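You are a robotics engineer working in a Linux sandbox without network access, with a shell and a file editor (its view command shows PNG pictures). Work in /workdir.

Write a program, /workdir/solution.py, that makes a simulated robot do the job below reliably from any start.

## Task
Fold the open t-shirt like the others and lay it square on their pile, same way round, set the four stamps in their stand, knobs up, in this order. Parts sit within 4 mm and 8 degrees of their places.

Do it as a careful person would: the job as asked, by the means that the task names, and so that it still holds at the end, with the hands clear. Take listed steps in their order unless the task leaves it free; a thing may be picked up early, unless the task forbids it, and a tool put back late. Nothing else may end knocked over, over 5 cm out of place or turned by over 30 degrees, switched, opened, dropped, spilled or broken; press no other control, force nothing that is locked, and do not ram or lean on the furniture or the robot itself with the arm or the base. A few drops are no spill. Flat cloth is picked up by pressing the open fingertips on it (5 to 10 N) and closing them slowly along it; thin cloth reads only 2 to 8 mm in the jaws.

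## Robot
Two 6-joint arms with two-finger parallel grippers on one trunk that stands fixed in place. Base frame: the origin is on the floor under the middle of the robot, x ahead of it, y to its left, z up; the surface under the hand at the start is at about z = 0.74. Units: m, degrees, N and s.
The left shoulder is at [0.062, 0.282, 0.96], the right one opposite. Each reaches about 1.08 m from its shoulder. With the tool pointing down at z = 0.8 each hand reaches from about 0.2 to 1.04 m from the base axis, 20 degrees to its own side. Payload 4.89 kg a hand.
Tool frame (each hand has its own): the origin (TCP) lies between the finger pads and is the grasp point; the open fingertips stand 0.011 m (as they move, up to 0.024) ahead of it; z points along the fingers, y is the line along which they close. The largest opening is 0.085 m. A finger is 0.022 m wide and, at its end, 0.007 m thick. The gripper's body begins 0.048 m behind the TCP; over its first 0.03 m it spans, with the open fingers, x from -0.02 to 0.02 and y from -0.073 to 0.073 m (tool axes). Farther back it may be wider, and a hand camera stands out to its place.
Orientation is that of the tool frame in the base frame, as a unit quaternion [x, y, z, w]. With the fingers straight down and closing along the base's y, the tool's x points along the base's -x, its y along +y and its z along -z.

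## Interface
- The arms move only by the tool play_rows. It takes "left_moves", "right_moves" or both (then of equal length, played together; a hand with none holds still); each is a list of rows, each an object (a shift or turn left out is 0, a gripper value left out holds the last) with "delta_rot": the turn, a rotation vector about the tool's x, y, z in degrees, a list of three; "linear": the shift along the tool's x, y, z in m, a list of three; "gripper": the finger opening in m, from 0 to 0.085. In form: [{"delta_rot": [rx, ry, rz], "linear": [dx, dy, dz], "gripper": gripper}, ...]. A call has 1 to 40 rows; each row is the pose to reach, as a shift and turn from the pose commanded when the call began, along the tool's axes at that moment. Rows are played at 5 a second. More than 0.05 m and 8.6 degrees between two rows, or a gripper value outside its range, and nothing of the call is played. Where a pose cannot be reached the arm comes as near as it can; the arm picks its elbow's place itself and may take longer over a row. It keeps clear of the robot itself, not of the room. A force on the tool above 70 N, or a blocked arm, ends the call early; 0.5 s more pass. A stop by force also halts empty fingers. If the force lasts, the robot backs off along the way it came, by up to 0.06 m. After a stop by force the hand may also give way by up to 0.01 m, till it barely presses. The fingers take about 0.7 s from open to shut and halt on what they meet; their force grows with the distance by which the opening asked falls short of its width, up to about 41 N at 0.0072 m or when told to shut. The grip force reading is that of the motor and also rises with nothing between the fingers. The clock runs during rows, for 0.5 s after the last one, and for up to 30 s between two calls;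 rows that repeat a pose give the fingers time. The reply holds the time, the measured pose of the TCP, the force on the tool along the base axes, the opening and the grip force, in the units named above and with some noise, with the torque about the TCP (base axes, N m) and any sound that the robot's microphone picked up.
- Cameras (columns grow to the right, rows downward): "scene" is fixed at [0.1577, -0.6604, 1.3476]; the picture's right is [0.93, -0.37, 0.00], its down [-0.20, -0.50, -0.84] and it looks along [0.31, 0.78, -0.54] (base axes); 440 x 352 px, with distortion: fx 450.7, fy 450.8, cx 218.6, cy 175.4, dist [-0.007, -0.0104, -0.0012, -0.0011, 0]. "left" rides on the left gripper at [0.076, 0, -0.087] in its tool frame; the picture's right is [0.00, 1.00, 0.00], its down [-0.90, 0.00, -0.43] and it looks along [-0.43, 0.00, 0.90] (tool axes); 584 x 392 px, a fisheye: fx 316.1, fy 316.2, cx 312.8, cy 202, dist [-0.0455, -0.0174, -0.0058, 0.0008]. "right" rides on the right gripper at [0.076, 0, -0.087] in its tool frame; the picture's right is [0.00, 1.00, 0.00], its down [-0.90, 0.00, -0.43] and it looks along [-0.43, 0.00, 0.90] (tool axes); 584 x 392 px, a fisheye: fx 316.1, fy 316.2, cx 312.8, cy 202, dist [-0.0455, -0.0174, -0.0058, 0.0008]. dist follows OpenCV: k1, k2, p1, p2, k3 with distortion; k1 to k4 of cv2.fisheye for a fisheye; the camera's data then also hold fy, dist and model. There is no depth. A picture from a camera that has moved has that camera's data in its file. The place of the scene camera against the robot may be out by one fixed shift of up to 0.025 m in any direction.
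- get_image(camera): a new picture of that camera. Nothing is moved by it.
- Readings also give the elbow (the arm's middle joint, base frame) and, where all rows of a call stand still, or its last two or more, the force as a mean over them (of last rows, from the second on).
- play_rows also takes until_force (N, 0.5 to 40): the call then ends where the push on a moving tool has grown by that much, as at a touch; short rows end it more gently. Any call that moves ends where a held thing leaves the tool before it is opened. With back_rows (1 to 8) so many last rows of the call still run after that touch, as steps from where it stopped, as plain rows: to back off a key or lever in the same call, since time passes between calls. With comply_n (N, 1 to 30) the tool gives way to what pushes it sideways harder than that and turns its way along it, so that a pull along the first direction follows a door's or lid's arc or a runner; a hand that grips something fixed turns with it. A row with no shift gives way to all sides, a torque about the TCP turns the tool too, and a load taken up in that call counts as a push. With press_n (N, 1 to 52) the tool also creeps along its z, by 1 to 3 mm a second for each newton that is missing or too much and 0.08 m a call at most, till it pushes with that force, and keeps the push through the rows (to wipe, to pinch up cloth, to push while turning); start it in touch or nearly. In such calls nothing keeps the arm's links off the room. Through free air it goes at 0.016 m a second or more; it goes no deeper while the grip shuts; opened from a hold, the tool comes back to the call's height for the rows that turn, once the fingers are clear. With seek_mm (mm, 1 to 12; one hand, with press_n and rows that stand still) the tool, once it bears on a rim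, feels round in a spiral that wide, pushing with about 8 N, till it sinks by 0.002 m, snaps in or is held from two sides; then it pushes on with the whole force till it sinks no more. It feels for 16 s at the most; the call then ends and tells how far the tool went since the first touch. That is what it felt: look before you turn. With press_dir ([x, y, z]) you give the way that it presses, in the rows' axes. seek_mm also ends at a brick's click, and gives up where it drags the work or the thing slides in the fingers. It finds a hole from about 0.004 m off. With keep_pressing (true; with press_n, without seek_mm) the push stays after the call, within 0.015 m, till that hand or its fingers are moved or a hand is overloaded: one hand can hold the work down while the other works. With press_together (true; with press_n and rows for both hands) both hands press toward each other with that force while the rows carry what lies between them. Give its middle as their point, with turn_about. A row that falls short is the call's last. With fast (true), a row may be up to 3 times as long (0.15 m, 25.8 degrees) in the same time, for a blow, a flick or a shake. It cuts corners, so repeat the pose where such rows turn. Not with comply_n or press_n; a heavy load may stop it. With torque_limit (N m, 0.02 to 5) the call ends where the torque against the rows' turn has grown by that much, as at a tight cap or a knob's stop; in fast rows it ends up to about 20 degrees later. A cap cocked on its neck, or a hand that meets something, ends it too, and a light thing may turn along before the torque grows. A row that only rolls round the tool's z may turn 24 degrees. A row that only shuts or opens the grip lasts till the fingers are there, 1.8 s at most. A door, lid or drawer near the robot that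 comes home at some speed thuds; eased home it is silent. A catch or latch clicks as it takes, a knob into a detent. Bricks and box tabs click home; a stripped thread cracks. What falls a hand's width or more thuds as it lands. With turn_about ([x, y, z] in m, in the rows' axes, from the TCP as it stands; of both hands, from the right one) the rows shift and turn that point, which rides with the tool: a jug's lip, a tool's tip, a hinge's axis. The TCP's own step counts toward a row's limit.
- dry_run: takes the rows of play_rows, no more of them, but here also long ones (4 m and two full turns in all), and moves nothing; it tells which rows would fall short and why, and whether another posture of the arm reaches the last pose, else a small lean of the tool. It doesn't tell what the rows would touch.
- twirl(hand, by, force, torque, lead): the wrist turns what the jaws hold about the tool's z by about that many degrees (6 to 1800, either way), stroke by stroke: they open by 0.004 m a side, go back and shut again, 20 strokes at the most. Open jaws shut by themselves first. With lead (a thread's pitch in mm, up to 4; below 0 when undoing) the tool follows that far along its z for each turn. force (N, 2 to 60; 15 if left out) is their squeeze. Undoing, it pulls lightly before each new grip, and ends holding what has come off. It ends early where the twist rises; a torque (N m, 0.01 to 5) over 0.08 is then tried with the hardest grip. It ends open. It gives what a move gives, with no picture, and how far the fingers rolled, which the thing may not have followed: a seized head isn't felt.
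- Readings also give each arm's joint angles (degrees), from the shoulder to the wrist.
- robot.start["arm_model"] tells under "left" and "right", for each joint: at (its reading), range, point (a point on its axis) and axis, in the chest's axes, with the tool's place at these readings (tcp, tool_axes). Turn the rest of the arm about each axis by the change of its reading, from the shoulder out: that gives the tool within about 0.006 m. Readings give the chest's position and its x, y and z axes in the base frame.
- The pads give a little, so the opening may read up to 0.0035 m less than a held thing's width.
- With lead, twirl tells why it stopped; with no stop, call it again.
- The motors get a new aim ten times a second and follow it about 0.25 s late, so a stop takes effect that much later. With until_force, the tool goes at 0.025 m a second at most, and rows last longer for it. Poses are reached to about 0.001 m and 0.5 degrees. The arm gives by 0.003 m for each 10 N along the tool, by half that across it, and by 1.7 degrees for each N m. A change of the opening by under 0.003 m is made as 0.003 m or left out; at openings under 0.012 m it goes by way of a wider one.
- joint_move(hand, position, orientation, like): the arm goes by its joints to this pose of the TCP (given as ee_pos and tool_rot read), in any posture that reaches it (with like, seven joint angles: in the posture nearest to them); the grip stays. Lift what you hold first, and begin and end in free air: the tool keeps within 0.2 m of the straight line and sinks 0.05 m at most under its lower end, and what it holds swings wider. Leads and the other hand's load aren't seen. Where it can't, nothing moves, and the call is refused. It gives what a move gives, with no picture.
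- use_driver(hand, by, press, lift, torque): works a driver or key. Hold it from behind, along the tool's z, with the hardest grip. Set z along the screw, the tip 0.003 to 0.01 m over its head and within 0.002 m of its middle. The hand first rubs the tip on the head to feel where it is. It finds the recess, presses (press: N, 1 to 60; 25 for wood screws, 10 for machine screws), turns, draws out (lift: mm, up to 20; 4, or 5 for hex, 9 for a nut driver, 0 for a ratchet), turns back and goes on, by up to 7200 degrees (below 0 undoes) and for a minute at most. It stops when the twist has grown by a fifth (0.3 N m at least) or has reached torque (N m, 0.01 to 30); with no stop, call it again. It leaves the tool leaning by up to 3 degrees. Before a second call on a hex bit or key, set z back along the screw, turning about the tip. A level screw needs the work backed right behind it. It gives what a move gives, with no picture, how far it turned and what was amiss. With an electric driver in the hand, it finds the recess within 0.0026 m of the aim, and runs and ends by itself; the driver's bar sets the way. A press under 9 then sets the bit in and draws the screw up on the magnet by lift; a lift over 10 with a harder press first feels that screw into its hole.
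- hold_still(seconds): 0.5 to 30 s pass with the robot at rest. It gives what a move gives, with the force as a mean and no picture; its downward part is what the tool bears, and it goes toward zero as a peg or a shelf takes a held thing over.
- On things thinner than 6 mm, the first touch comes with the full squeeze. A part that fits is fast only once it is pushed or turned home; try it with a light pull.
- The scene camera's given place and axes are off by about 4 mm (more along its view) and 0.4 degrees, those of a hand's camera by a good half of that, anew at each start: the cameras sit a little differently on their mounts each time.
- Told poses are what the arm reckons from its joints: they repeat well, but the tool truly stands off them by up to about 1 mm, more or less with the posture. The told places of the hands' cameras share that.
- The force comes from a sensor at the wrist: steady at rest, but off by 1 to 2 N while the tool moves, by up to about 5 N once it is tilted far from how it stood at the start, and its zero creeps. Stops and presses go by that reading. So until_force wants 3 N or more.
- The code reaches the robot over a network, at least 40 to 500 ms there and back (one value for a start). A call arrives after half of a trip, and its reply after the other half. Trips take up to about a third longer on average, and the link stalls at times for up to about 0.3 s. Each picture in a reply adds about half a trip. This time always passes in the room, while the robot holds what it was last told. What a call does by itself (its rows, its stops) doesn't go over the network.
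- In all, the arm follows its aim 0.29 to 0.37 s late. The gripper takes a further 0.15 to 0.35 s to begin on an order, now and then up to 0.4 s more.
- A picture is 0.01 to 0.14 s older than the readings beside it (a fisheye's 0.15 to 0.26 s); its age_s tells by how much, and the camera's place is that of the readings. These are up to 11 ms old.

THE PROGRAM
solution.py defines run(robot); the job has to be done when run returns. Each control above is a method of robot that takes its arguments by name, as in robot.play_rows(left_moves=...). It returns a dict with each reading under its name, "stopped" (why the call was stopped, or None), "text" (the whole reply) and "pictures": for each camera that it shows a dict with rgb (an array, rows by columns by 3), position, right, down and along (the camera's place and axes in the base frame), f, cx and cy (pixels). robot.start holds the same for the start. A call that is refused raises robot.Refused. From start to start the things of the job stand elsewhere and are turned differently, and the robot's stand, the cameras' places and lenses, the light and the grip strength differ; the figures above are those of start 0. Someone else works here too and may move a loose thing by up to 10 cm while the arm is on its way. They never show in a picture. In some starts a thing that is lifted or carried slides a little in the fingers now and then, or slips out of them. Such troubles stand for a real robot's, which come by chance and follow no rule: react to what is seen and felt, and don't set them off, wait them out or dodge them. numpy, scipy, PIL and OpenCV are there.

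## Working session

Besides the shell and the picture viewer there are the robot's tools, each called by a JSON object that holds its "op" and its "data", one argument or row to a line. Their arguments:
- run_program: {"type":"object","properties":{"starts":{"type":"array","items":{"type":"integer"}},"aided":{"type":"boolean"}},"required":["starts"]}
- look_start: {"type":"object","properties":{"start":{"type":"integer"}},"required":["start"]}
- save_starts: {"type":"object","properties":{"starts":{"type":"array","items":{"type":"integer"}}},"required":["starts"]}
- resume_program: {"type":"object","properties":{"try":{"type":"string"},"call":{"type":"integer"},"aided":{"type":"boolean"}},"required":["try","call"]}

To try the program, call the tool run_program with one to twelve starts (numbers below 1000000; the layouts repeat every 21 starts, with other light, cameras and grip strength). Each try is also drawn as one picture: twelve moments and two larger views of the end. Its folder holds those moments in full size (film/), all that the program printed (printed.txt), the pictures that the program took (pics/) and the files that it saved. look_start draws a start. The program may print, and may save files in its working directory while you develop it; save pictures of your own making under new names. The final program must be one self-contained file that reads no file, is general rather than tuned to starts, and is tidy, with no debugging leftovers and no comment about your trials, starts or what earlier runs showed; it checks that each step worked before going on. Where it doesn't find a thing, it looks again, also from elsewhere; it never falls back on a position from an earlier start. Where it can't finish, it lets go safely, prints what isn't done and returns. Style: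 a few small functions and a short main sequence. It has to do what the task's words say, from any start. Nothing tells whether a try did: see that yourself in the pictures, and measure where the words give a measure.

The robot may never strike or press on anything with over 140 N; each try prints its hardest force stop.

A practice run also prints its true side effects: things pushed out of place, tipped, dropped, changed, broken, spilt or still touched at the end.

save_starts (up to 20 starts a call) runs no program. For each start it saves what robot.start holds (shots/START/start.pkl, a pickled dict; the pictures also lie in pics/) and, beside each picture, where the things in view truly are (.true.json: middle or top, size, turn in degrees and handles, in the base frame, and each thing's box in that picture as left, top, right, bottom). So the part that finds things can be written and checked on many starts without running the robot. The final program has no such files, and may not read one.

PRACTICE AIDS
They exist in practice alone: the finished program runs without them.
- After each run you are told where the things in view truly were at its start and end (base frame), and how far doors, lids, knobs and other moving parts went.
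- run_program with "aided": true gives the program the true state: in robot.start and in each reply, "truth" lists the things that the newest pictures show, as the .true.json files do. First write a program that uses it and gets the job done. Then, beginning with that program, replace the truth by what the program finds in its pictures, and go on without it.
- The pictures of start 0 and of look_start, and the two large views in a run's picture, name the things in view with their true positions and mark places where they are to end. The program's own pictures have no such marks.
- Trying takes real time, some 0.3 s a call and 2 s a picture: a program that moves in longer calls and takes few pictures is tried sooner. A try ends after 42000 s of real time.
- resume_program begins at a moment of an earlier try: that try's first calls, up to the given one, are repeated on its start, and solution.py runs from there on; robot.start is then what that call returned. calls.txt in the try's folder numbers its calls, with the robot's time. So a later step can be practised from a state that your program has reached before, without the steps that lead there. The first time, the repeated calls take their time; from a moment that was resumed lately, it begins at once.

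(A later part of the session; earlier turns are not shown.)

View /workdir/out/m.png

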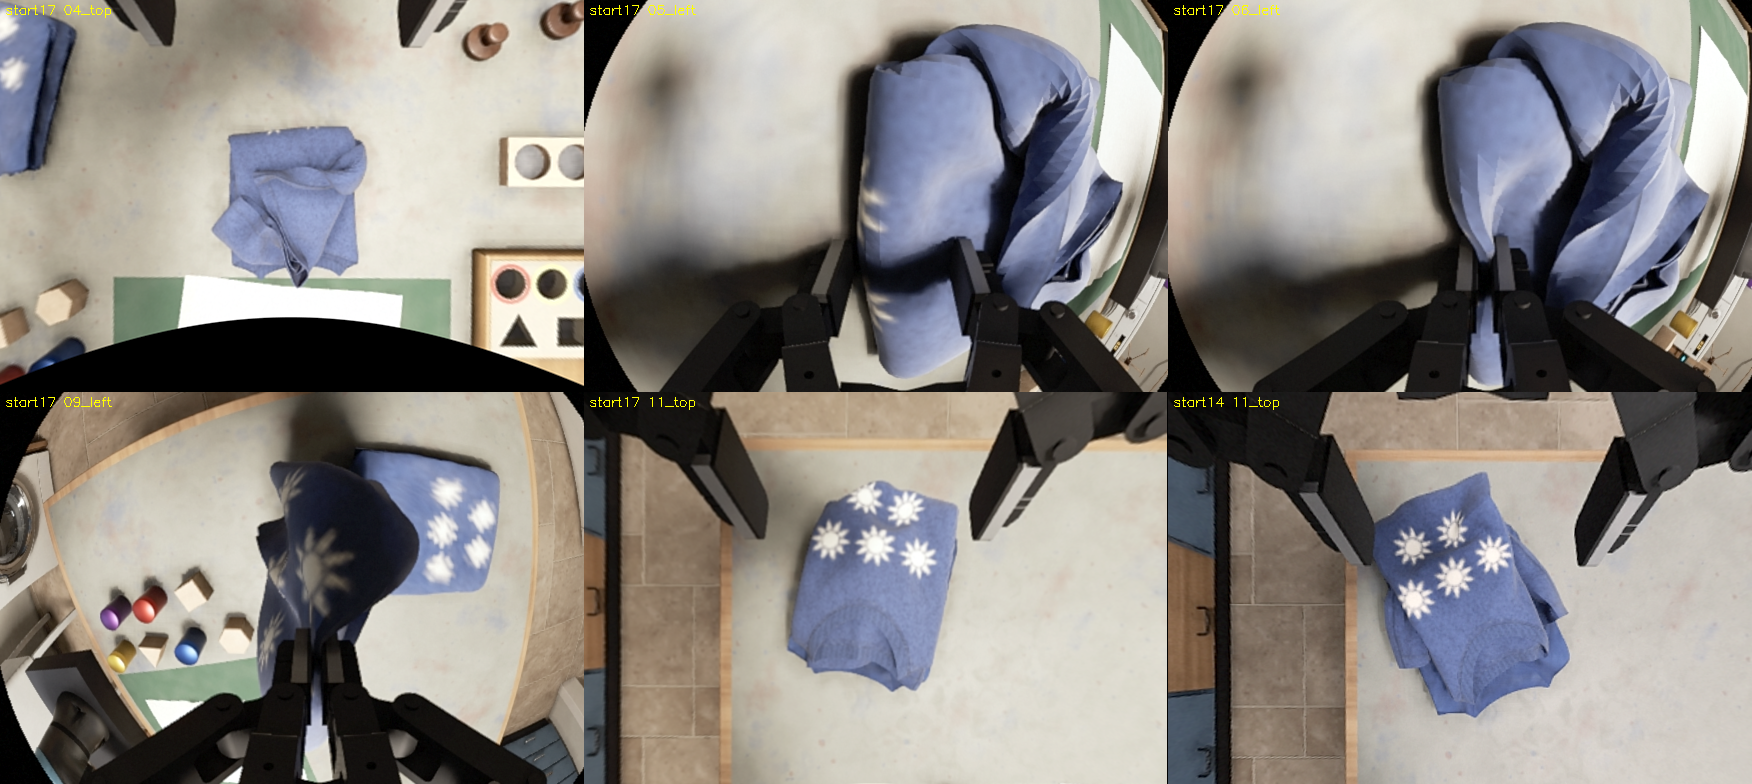

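```bash
cd /workdir; ls dev runs; cat dev/lib.py
```

```text
dev:
cam.py
e1.py
e2.py
e3.py
e4.py
k1.py
kin.py
lib.py
mk.sh
mont.py
o1.py
o2.py
sheet.py
sheet2.py
snaps.py

runs:
002_start1
004_start0
005_start14
005_start17
005_start3
006_start14
006_start17
006_start19
006_start24
006_start3
006_start9
007_start14
007_start17
007_start19
007_start24
007_start3
007_start30
007_start35
007_start9
import numpy as np, cv2, pickle, time
from scipy.spatial.transform import Rotation as Rot, Slerp
np.set_printoptions(precision=4, suppress=True, linewidth=160)
DOWN = Rot.from_quat([0, 1, 0, 0])
def orient(yaw=0., lean=0., toward=None):
    """yaw about vertical; fingers lean by `lean` degrees toward azimuth `toward` (default yaw)"""
    a=np.radians(yaw if toward is None else toward)
    return Rot.from_rotvec(np.radians(lean)*np.array([np.sin(a),-np.cos(a),0]))*Rot.from_euler('z',yaw,degrees=True)*DOWN
class Bot:
    def __init__(s, robot):
        s.r=robot; s.last=robot.start; s.cmd={}; s.n=0
        for h in ('left','right'): s.sync(h)
    def pose(s,h): return np.array(s.last[h+'_ee_pos']), Rot.from_quat(s.last[h+'_tool_rot'])
    def sync(s,h): s.cmd[h]=s.pose(h)
    def rows(s,h,poses):
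        p0,R0=s.cmd[h]; out=[]
        for p,R,g in poses:
            row={'linear':[float(v) for v in R0.inv().apply(np.asarray(p)-p0)],'delta_rot':[float(v) for v in (R0.inv()*R).as_rotvec(degrees=True)]}
            if g is not None: row['gripper']=float(g)
            out.append(row)
        return out
    def play(s,plans,**kw):
        n=max(len(v) for v in plans.values())
        plans={h:list(v)+[v[-1]]*(n-len(v)) for h,v in plans.items()}
        for i in range(0,n,40):
            s.last=s.r.play_rows(**{h+'_moves':s.rows(h,v[i:i+40]) for h,v in plans.items()},**kw)
            for h,v in plans.items():
                s.cmd[h]=(np.array(v[i:i+40][-1][0],float),v[i:i+40][-1][1])
                p,R=s.pose(h)
                if s.last['stopped'] or kw.get('press_n') or np.linalg.norm(p-s.cmd[h][0])>.006:
                    if not kw: print('  off',h,p-s.cmd[h][0],s.last['stopped'])
                    s.sync(h)
            if s.last['stopped']: break
        return s.last
    def line(s,h,ways,step=.04,turn=8.,grip=None):
        p0,R0=s.cmd[h]; out=[]
        for p,R in ways:
            p=np.asarray(p,float); R=R0 if R is None else R
            n=max(1,int(np.ceil(max(np.linalg.norm(p-p0)/step,np.degrees((R0.inv()*R).magnitude())/turn))))
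            sl=Slerp([0,1],Rot.concatenate([R0,R]))
            out+=[(p0+(p-p0)*(i/n),sl(i/n),grip) for i in range(1,n+1)]
            p0,R0=p,R
        return out
    def go(s,h,p,R=None,step=.04,grip=None,**kw):
        return s.play({h:s.line(h,[(p,R)],step,grip=grip)},**kw)
    def grip(s,h,gs,**kw):
        p,R=s.cmd[h]; return s.play({h:[(p,R,g) for g in gs]},**kw)
    def snap(s,cam,name=None):
        r=s.r.get_image(camera=cam); c=r['pictures'][cam]; s.n+=1
        pickle.dump((c,r.get('truth')),open(f'snap{s.n:02d}_{name or cam}.pkl','wb'))
        s.truth=r.get('truth')
        return c
    def say(s,h,tag=''):
        L=s.last; print(tag,'t',L['t'],'p',L[h+'_ee_pos'],'F',L[h+'_ft_force'],'gap',L[h+'_finger_gap'],'gf',L[h+'_grip_force'],L['stopped'],'pics',list(L.get('pictures',{})))
TIP=.023; ZT=.742
def tcp(tip,R): return np.asarray(tip,float)-R.apply([0,0,TIP])
def heel(R): return .011*abs(R.apply([1,0,0])[2])+.008*abs(R.apply([0,1,0])[2])
def over(xy,R,dz,z0=ZT): return tcp([xy[0],xy[1],z0+heel(R)+dz],R)
def pinch(b,h,op=.04,n=7,seq=(.026,.013,0)):
    p,R=b.cmd[h]
    b.play({h:[(p,R,op)]*3+[(p,R,g) for g in seq]+[(p,R,0)]},press_n=n,press_dir=[float(v) for v in R.inv().apply([0,0,-1])]); b.say(h,'pinch')
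def arc(a,e,Ra,Re,H,n=12,z0=.003,z1=.015):
    sl=Slerp([0,1],Rot.concatenate([Ra,Re])); out=[]
    for i in range(1,n+1):
        s=i/n; w=(1-np.cos(np.pi*s))/2*.7+.3*s; R=sl(w)
        out.append((over(np.asarray(a)+(np.asarray(e)-a)*w,R,z0+(z1-z0)*s+H*np.sin(np.pi*s)),R,None))
    return out
def ident(robot): return tuple(np.round(robot.start['left_ee_pos'][:2],3))
class Frame:
    def __init__(s,H,deg): s.H=np.array(H); s.a=deg; a=np.radians(deg); s.U=np.array([np.cos(a),np.sin(a)]); s.V=np.array([-np.sin(a),np.cos(a)])
    def __call__(s,u,v): return s.H+u*s.U+v*s.V
import os,re,builtins
def print(*a):
    with open('log.txt','a') as f: builtins.print(*a,file=f)
def shirt_truth(b):
    t=[t for t in b.truth or [] if t['name']=='blue t-shirt']; return t[0] if t else None
def pinch2(b,h,op,shift,n=7,k=5):
    p,R=b.cmd[h]; sh=np.r_[shift,0.]
    b.play({h:[(p,R,None)]*4+[(p+sh*i/k,R,op*(1-i/k)) for i in range(1,k+1)]+[(p+sh,R,None)]*3},press_n=n,press_dir=[float(v) for v in R.inv().apply([0,0,-1])]); b.say(h,'pinch')
def reach(b,h,a,R,op,z0=ZT):
    b.play({h:b.line(h,[(over(a,R,.07,z0),R),(over(a,R,.02,z0),R),(over(a,R,.003,z0),R)],.048,8.4,grip=op)})
def unit(deg): return np.array([np.cos(np.radians(deg)),np.sin(np.radians(deg))])
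def ext(g): return .024-(.057-np.sqrt(.057**2-(g/2-.007)**2))
def plane(c,S,z,u0=-.08,u1=.52,w=.32,res=.002):
    us=np.arange(u0,u1,res); vs=np.arange(-w,w,res); Uu,Vv=np.meshgrid(us,vs,indexing='ij')
    P=S.H+Uu[...,None]*S.U+Vv[...,None]*S.V
    uv=project(c,np.dstack([P,np.full_like(Uu,z)])).astype(np.float32)
    return cv2.remap(cv2.GaussianBlur(c['rgb'],(3,3),0),uv[...,0],uv[...,1],cv2.INTER_LINEAR).astype(np.float32),Uu,Vv
def blue(im):
    s=im.sum(-1); m=((im[...,2]-im[...,:2].max(-1))/(s+20)>.06)&(im[...,2]>55)
    return cv2.morphologyEx(m.astype(np.uint8),cv2.MORPH_OPEN,np.ones((3,3)))
def strip(c,S,z=.748):
    im,Uu,Vv=plane(c,S,z); m=blue(im); n,lab,st,cen=cv2.connectedComponentsWithStats(m)
    k=1+np.argmax(st[1:,4]*(abs(cen[1:,0]-160)<60)); m=lab==k
    u,v=Uu[m],Vv[m]; lo,hi=u.min(),u.max(); mid=(np.percentile(v,1)+np.percentile(v,99))/2
    print('  strip u',round(lo,3),round(hi,3),'centre ends',u[abs(v-mid)<.01].min().round(3),u[abs(v-mid)<.01].max().round(3),'edges',[(round(float(x),2),float(v[abs(u-x)<.004].min().round(3)),float(v[abs(u-x)<.004].max().round(3))) for x in np.linspace(lo+.03,hi-.04,5)])
    return u,v,mid
def near(a,ref=0): return (a-ref+90)%180-90+ref
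def wrap(a): return (a+180)%360-180
```

```bash
cd /workdir; cat dev/e4.py; cat dev/cam.py; cat dev/kin.py; cat dev/mk.sh; cat dev/snaps.py
```

```text
VAR={3:dict(back=.025,du=.008,z1=.035,l1=45,hop=.03,fold='H',pick=('both',0,.05)),
     9:dict(back=.02,du=.008,z1=.055,l1=55,hop=.05,fold='H',pick=('edge',30,.06)),
     14:dict(back=0,ret=.025,du=.008,z1=.04,l1=45,hop=.03,fold='H',pick=('edge',15,.07)),
     17:dict(back=.02,du=.015,z1=.045,l1=50,H=.11,hop=.04,fold='H',pick=('edge',30,.045)),
     19:dict(back=.012,du=.012,z1=.045,l1=50,hop=.03,fold='C',pick=('ridge',20,.05)),
     24:dict(back=.02,du=.012,z1=.045,l1=50,cc=.05,hop=.03,fold='C',pick=('edge',45,.06)),
     30:dict(back=.02,du=.012,z1=.045,l1=50,l0=35,hop=.03,fold='H',pick=('both',0,.07)),
     35:dict(back=.015,du=.008,z1=.07,l1=60,H=.07,hop=.06,fold='H',pick=('edge',0,.06))}
def run(robot):
    b=Bot(robot); V=VAR[int(os.getcwd().split('start')[-1])]; print(V)
    S=Frame([.975,.262],183); F=.092; h='left'
    def look(xy=(.74,.25),z=1.06,name='top',g=.085):
        p=np.array([*xy,z]); R=orient(0,-15)
        b.play({h:b.line(h,[(b.cmd[h][0]+[0,0,.04],None),(p,R)],.048,8.4,grip=g)+[(p,R,None)]})
        c=b.snap('left',name); print(shirt_truth(b)); return c
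    def release(g=.04):
        p,R=b.cmd[h]; b.play({h:[(p+[0,0,.001*i],R,g) for i in range(1,4)]})
    b.play({'right':b.line('right',[([.5,-.4,1.0],None)])})
    look((.76,.6),1.0,'pile'); pile=max([t for t in b.truth if 'folded' in t['name']],key=lambda t:t['centre'][2]); print(pile)
    for s in (1,-1):
        inward=S.a-90*s
        T=np.array([.3374,.259]); c=np.array([-.867,-.498]); n=np.array([.498,-.867])
        def P(q): return S(q[0],s*q[1])
        def az(d): w=P(d)-S.H; return np.degrees(np.arctan2(w[1],w[0]))
        op=.03; q=T+V.get('cc',.03)*c+.014*n; yaw=wrap(az(n)+180)
        a=P(q); ev=2*F-q[1]+.01+V['back']; e=P([q[0]+V['du'],ev])
        Ra=orient(yaw,V.get('l0',25),az(n)); Re=orient(yaw,V['l1'],inward+180)
        reach(b,h,a,Ra,op); sh=unit(az(c))*.003
        pinch2(b,h,op,sh)
        rows=arc(a+sh,e,Ra,Re,V.get('H',.085),z1=V['z1'])
        if 'ret' in V: rows+=[rows[-1]]+[(over(P([q[0]+V['du'],ev+V['ret']*k]),Re,V['z1']),Re,None) for k in (.5,1)]
        b.play({h:rows}); release()
    u,v,mid=strip(look(),S)
    # half fold
    cu=u[abs(v-mid)<.01]; op=V['hop']
    if V['fold']=='H':
        mid0=(v[u<.06].min()+v[u<.06].max())/2
        a=S(cu.min()+.008,mid0); e=S(.415,mid); Ra=orient(3,10); Re=orient(3,50)
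    else:
        a=S(cu.max()-.014,mid); e=S(.02,mid); Ra=orient(3,28); Re=orient(3,5)
    reach(b,h,a,Ra,op); pinch2(b,h,op,unit(90)*.003); b.snap(h)
    b.play({h:arc(a,e,Ra,Re,.14,n=16,z1=.05)}); b.say(h); release()
    u,v,mid=strip(look(),S,.755)
    cu=u[abs(v-mid)<.02]; out=S.a+180 if V['fold']=='H' else S.a; edge=S(cu.min() if V['fold']=='H' else cu.max(),mid)
    kind,phi,op=V['pick']; o=unit(out); flip=V['fold']=='H'
    pa=pile['yaw']-90    # toward the pile's fold end
    turn=(pa-(out+180*0 if not flip else out+180)+180)%360-180
    if kind=='ridge': yaw=-100+3 if False else 3
    else: yaw=93
    if abs(yaw+turn)>150: turn-=np.sign(turn)*360 if abs(yaw+turn-np.sign(turn)*360)<abs(yaw+turn) else 0
    R=orient(yaw,phi,out+180)
    if kind=='both':
        a=edge-o*(op/2+.012); reach(b,h,a,R,op,ZT+.012); pinch2(b,h,op,-o*.004,n=8,k=6)
    elif kind=='ridge':
        a=edge-o*.018; reach(b,h,a,R,op,ZT+.012); pinch2(b,h,op,unit(90)*.003,n=8,k=6)
    else:
        y=R.apply([0,1,0]); y*=np.sign(y[:2]@o); z=R.apply([0,0,1])
        def at(tip,g): return np.r_[tip,.7408+.007*np.sin(np.radians(phi))]-ext(g)*z-g/2*y
        p=at(edge+o*.003,op)
        b.play({h:b.line(h,[(p+[0,0,.08],R),(p+[0,0,.03],R),(p+[0,0,.01],R),(p,R)],.048,8.4,grip=op)}); b.say(h,'down'); b.snap(h)
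        b.play({h:[(at(edge+o*(.003-.015*k),op*(1-k)),R,op*(1-k)) for k in np.arange(1,11)/10]+[(at(edge-o*.012,0),R,None)]*2}); b.say(h,'shut')
    b.snap(h); p=b.cmd[h][0]; Rv=orient(yaw,0)
    top=np.r_[p[:2]-o*.16,1.05]
    b.play({h:b.line(h,[(p+np.r_[-o*.01,.06],R),(p+np.r_[-o*.07,.16],Rv),(top,Rv)],.035)}); b.say(h,'up'); b.snap('scene')
    d=unit(pa); C=np.array(pile['centre'][:2]); hang=np.r_[C-d*.135,1.05]
    ws=[(top+(hang-top)*k,orient(yaw+turn*k)) for k in np.arange(1,5)/4]
    b.play({h:b.line(h,ws,.04,8.4)}); b.say(h,'hang'); Rp=ws[-1][1]
    pr=np.array([.66,.2,.86]); b.go('right',pr,orient(80,45),step=.048); b.snap('right','hang'); b.snap(h)
    ws=[(np.r_[C+d*x,z],Rp) for x,z in ((-.135,1.0),(-.08,.975),(0,.92),(.06,.865),(.105,.83))]
    b.play({h:b.line(h,ws,.025)}); b.say(h,'laid'); b.snap('right','laid'); release(.05)
    b.play({h:b.line(h,[(b.cmd[h][0]+np.r_[d*.01,.05],None)])})
    look(C+[-.0,0],1.02,'top'); b.snap('right','end')
import numpy as np, cv2
def project(c,P):
    P=np.asarray(P,float); d=P-np.asarray(c['position'])
    x=d@np.asarray(c['right']); y=d@np.asarray(c['down']); z=d@np.asarray(c['along'])
    k=c['dist']
    if c['model']=='fisheye':
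        r=np.hypot(x,y); th=np.arctan2(r,z); t2=th*th
        td=th*(1+t2*(k[0]+t2*(k[1]+t2*(k[2]+t2*k[3]))))
        s=td/np.maximum(r,1e-9); u=x*s; v=y*s; ok=th<1.15
    else:
        a=x/z;b=y/z;r2=a*a+b*b;g=1+r2*(k[0]+r2*(k[1]+r2*k[4]))
        u=a*g+2*k[2]*a*b+k[3]*(r2+2*a*a); v=b*g+k[2]*(r2+2*b*b)+2*k[3]*a*b; ok=(z>0)&(r2<1)
    return np.stack([np.where(ok,c['cx']+c['f']*u,-1e3),np.where(ok,c['cy']+c['fy']*v,-1e3)],-1)
def ortho(c,x0,x1,y0,y1,z=.742,res=.002):
    # picture: up = +x, left = +y
    xs=np.arange(x1,x0,-res); ys=np.arange(y1,y0,-res)
    X,Y=np.meshgrid(xs,ys,indexing='ij')
    uv=project(c,np.stack([X,Y,np.full_like(X,z)],-1)).astype(np.float32)
    return cv2.remap(c['rgb'],uv[...,0],uv[...,1],cv2.INTER_CUBIC)
class Arm:
    """Joint model of one arm from robot.start['arm_model']."""
    def __init__(s, start, hand):
        m=start['arm_model'][hand]; k=[0,1,3,4,5,6]; s.k=k
        chest=np.array(start['chest position'])
        s.at=np.radians(m['at'])[k]; s.pt=np.array(m['point'])[k]+chest; s.ax=np.array(m['axis'])[k]
        s.ax/=np.linalg.norm(s.ax,axis=1)[:,None]
        s.rng=np.radians(m['range'])[k]; s.tcp=np.array(m['tcp'])+chest; s.R=Rot.from_matrix(np.array(m['tool_axes']).T).as_matrix()
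    def fk(s,q):
        R=np.eye(3); t=np.zeros(3); P=[];A=[]
        for i in range(6):
            p=R@s.pt[i]+t; a=R@s.ax[i]; P.append(p); A.append(a)
            r=cv2.Rodrigues(a*(q[i]-s.at[i]))[0]; R=r@R; t=r@(t-p)+p
        return R@s.tcp+t,R@s.R,np.array(P),np.array(A)
    def ik(s,p,R,q=None):
        q=(s.at if q is None else q).copy(); R=R.as_matrix()
        for _ in range(60):
            p1,R1,P,A=s.fk(q); e=np.r_[p-p1,.2*Rot.from_matrix(R@R1.T).as_rotvec()]
            if np.linalg.norm(e)<2e-4: break
            J=np.vstack([np.cross(A,p1-P).T,.2*A.T]); d=J.T@np.linalg.solve(J@J.T+1e-4*np.eye(6),e)
            q+=d*min(1,.4/np.abs(d).max()); q[2]=max(q[2],.05)
        return q,np.linalg.norm(e)
    def links(s,q):
        p,R,P,A=s.fk(q)
        el=P[2]+A[1]*np.dot(P[1]-P[2],A[1])
        z=R[:,2]
        return [(P[0],P[1],.065),(P[1],el,.06),(el,P[2],.06),(P[2],P[3],.045),(P[3],P[4],.05),(P[4],P[5],.05),(P[5],p-.1*z,.045),(p-.1*z,p-.03*z,.04),(p+R@[.076,0,-.087],p-.11*z,.03)]
def gap(A,B):
    t=np.linspace(0,1,12)[:,None]
    return min(np.linalg.norm((a+(b-a)*t)[:,None]-(c+(d-c)*t)[None],axis=-1).min()-r-q for a,b,r in A for c,d,q in B)
#!/bin/bash
cat /workdir/dev/cam.py /workdir/dev/lib.py $1 > /workdir/solution.py
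import sys,glob,cv2,numpy as np,pickle
sys.path.insert(0,'/workdir/dev'); from cam import *
# snaps.py cols scale files...   (names with 'top' are drawn top-down)
cols=int(sys.argv[1]); sc=float(sys.argv[2]); ims=[]; W,H=int(584*sc),int(392*sc)
for f in sys.argv[3:]:
    c,tr=pickle.load(open(f,'rb')); im=c['rgb']
    if 'top' in f.split('/')[-1]:
        p=c['position']+c['along']*(.745-c['position'][2])/c['along'][2]
        t=[t for t in tr or [] if t['name']=='blue t-shirt']
        if t: p=t[0]['centre']
        im=ortho(c,p[0]-.26,p[0]+.26,p[1]-.3873,p[1]+.3873,.747,.52/H)
    s=min(W/im.shape[1],H/im.shape[0]); im=cv2.resize(im,None,fx=s,fy=s,interpolation=cv2.INTER_AREA)[:H,:W]
    im=(255*(im/255.)**.8).astype(np.uint8)
    im=cv2.copyMakeBorder(im,0,H-im.shape[0],0,W-im.shape[1],0); cv2.putText(im,f.split('/')[-2][4:]+' '+f.split('/')[-1][4:-4],(5,14),0,.45,(255,255,0),1); ims.append(im)
while len(ims)%cols: ims.append(ims[0]*0)
cv2.imwrite('/workdir/out/m.png',np.vstack([np.hstack(ims[i:i+cols]) for i in range(0,len(ims),cols)])[...,::-1])
```

```bash
cd /workdir; ls shots/0 shots/0/pics start0/pics runs/007_start17 runs/007_start17/*/ | head -80; cat shots/0/pics/000_scene.true.json; cat runs/007_start17/log.txt
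```

```text
runs/007_start17:
calls.txt
film
film.png
log.txt
pics
printed.txt
snap01_pile.pkl
snap02_top.pkl
snap03_left.pkl
snap04_top.pkl
snap05_left.pkl
snap06_left.pkl
snap07_scene.pkl
snap08_hang.pkl
snap09_left.pkl
snap10_laid.pkl
snap11_top.pkl
snap12_end.pkl
solution.py

runs/007_start17/film/:
00_0s.png
01_5s.png
02_24s.png
03_32s.png
04_38s.png
05_52s.png
06_60s.png
07_69s.png
08_75s.png
09_80s.png
10_93s.png
11_94s.png

runs/007_start17/pics/:
000_left.json
000_left.png
000_right.json
000_right.png
000_scene.json
000_scene.png
004_left.json
004_left.png
018_left.json
018_left.png
022_left.json
022_left.png
027_left.json
027_left.png
030_left.json
030_left.png
032_left.json
032_left.png
035_scene.json
035_scene.png
039_right.json
039_right.png
041_left.json
041_left.png
044_right.json
044_right.png
049_left.json
049_left.png
050_right.json
050_right.png

shots/0:
pics
start.pkl

shots/0/pics:
000_left.json
000_left.png
000_left.true.json
000_right.json
000_right.png
000_right.true.json
000_scene.json
000_scene.png
{"time_s": 0.0, "things": [{"name": "blue t-shirt", "centre": [0.506, -0.25, 0.742], "corners": [[0.283, -0.428, 0.742], [0.634, -0.496, 0.743], [0.608, 0.008, 0.743], [0.266, -0.096, 0.742]], "top_z": 0.748, "own_corners": [[0.283, -0.428, 0.742], [0.266, -0.096, 0.742], [0.608, 0.008, 0.743], [0.634, -0.496, 0.743]], "lies_open": 1.0, "neck": [0.709, -0.239, 0.742], "box": [154, 204, 442, 354]}, {"name": "round stamp", "centre": [0.33, 0.109, 0.763], "size": [0.046, 0.046, 0.046], "yaw": 72.0, "tilt": 0, "foot_top_z": [0.74, 0.786], "box": [147, 188, 169, 214]}, {"name": "round stamp", "centre": [0.319, 0.242, 0.763], "size": [0.046, 0.046, 0.046], "yaw": 2.0, "tilt": 0, "foot_top_z": [0.74, 0.786], "box": [128, 160, 149, 184]}, {"name": "round stamp",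 "centre": [0.407, -0.052, 0.763], "size": [0.046, 0.046, 0.046], "yaw": -17.0, "tilt": 0, "foot_top_z": [0.74, 0.786], "box": [206, 224, 230, 254]}, {"name": "round stamp", "centre": [0.457, 0.216, 0.763], "size": [0.046, 0.046, 0.046], "yaw": 17.0, "tilt": 0, "foot_top_z": [0.74, 0.786], "box": [187, 154, 206, 177]}, {"name": "stamp stand", "centre": [0.565, 0.15, 0.749], "size": [0.232, 0.064, 0.018], "yaw": -90.0, "tilt": 0, "foot_top_z": [0.74, 0.758], "box": [218, 147, 283, 207]}, {"name": "kit case", "centre": [0.855, 0.11, 0.757], "size": [0.226, 0.345, 0.034], "yaw": 90.0, "tilt": 0, "foot_top_z": [0.74, 0.774], "box": [276, 127, 442, 201]}, {"name": "napkin", "centre": [0.88, -0.26, 0.741], "corners": [[1.008, -0.422, 0.741], [1.044, -0.128, 0.741], [0.748, -0.097, 0.742], [0.722, -0.392, 0.741]], "top_z": 0.75, "own_corners": [[1.044, -0.128, 0.741], [0.748, -0.097, 0.742], [0.722, -0.392, 0.741], [1.008, -0.422, 0.741]], "lies_open": 0.99, "box": [374, 205, 442, 290]}, {"name": "hexagonal resist block", "centre": [0.75, -0.545, 0.758], "size": [0.048, 0.042, 0.036], "yaw": 107.0, "tilt": 0, "foot_top_z": [0.74, 0.776]}]}{'back': 0.02, 'du': 0.015, 'z1': 0.045, 'l1': 50, 'H': 0.11, 'hop': 0.04, 'fold': 'H', 'pick': ('edge', 30, 0.045)}
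{'name': 'blue t-shirt', 'centre': [0.744, 0.25, 0.742], 'corners': [[0.966, 0.428, 0.742], [0.616, 0.496, 0.743], [0.642, -0.008, 0.743], [0.984, 0.096, 0.742]], 'top_z': 0.748, 'own_corners': [[0.966, 0.428, 0.742], [0.984, 0.096, 0.742], [0.642, -0.008, 0.743], [0.616, 0.496, 0.743]], 'lies_open': 1.0, 'neck': [0.541, 0.239, 0.742]}
{'name': 'folded blue t-shirt', 'centre': [0.776, 0.65, 0.771], 'size': [0.189, 0.229, 0.021], 'yaw': 77.0, 'tilt': 0, 'foot_top_z': [0.761, 0.782]}
pinch t 14.4 p [0.6773, 0.0063, 0.7686] F [-1.0, 0.9, 7.2] gap 0.0032 gf 26.9 None pics []
pinch t 28.9 p [0.6508, 0.4859, 0.7683] F [-1.0, 1.1, 6.3] gap 0.0028 gf 26.8 None pics []
{'name': 'blue t-shirt', 'centre': [0.733, 0.249, 0.75], 'corners': [[0.544, 0.326, 0.748], [0.549, 0.159, 0.75], [0.935, 0.121, 0.748], [0.925, 0.402, 0.742]], 'top_z': 0.793, 'own_corners': [[0.925, 0.402, 0.742], [0.942, 0.144, 0.753], [0.626, 0.215, 0.75], [0.612, 0.23, 0.786]], 'lies_open': 0.53, 'neck': [0.542, 0.236, 0.742]}
  strip u 0.01 0.438 centre ends 0.022 0.426 edges [(0.04, -0.132, 0.138), (0.13, -0.09, 0.112), (0.22, -0.08, 0.08), (0.31, -0.082, 0.076), (0.4, -0.082, 0.076)]
pinch t 45.8 p [0.941, 0.2589, 0.7677] F [-0.1, -3.0, 7.0] gap 0.0037 gf 27.0 None pics []
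 t 50.5 p [0.5421, 0.2357, 0.8105] F [-2.8, -3.2, 1.2] gap 0.0037 gf 26.5 None pics []
{'name': 'blue t-shirt', 'centre': [0.64, 0.247, 0.758], 'corners': [[0.717, 0.329, 0.758], [0.544, 0.327, 0.747], [0.549, 0.159, 0.75], [0.728, 0.175, 0.76]], 'top_z': 0.801, 'own_corners': [[0.641, 0.311, 0.783], [0.664, 0.293, 0.798], [0.625, 0.215, 0.749], [0.605, 0.228, 0.76]], 'lies_open': 0.23, 'neck': [0.542, 0.236, 0.742]}
  strip u 0.248 0.446 centre ends 0.248 0.446 edges [(0.28, -0.078, 0.092), (0.31, -0.08, 0.09), (0.34, -0.084, 0.076), (0.37, -0.104, 0.074), (0.41, -0.082, 0.076)]
down t 60.0 p [0.7227, 0.2521, 0.7716] F [3.5, 2.2, 4.1] gap 0.0455 gf 0.7 None pics []
shut t 64.8 p [0.7267, 0.2522, 0.7655] F [-1.7, 3.3, 15.4] gap 0.006 gf 9.1 None pics []
up t 68.5 p [0.5661, 0.2432, 1.0445] F [0.4, 0.5, -0.7] gap 0.0039 gf 26.7 None pics []
hang t 74.8 p [0.6428, 0.6807, 1.0462] F [-0.2, -0.2, -1.1] gap 0.0039 gf 26.6 None pics []
laid t 84.8 p [0.8772, 0.6269, 0.8263] F [-1.1, -0.5, 0.6] gap 0.0039 gf 26.8 None pics []
{'name': 'blue t-shirt', 'centre': [0.795, 0.645, 0.802], 'corners': [[0.69, 0.728, 0.789], [0.663, 0.595, 0.78], [0.875, 0.555, 0.804], [0.88, 0.695, 0.795]], 'top_z': 0.828, 'own_corners': [[0.663, 0.602, 0.787], [0.699, 0.685, 0.788], [0.771, 0.687, 0.809], [0.773, 0.658, 0.796]], 'lies_open': 0.24, 'neck': [0.701, 0.666, 0.818]}
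```

View /workdir/start0/pics/000_scene.png

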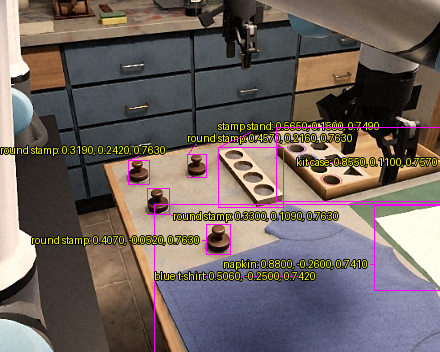

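View /workdir/start0/pics/000_left.png

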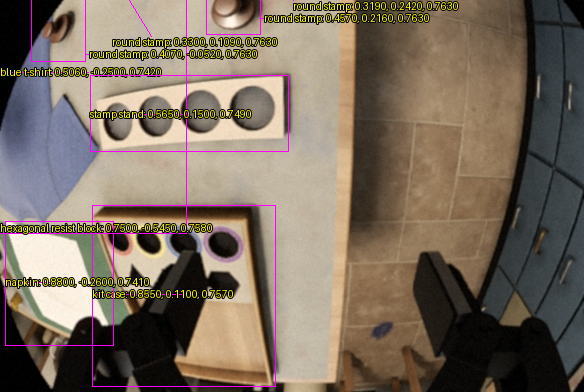

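View /workdir/start0/pics/000_right.png

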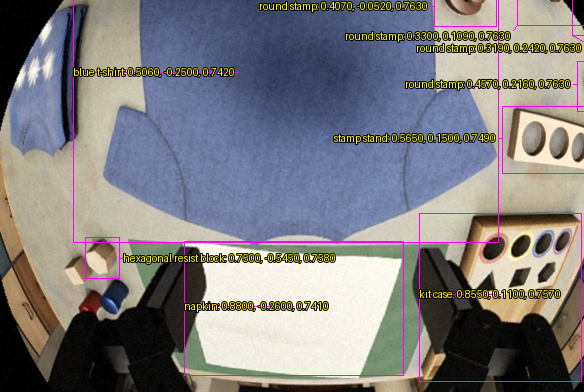

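```bash
cd /workdir; python3 dev/snaps.py 3 0.9 runs/007_start17/snap0{1,2,4,6,8}*.pkl runs/007_start17/snap1{0,1,2}*.pkl runs/007_start14/snap11*.pkl
```

```text
(no output)
```

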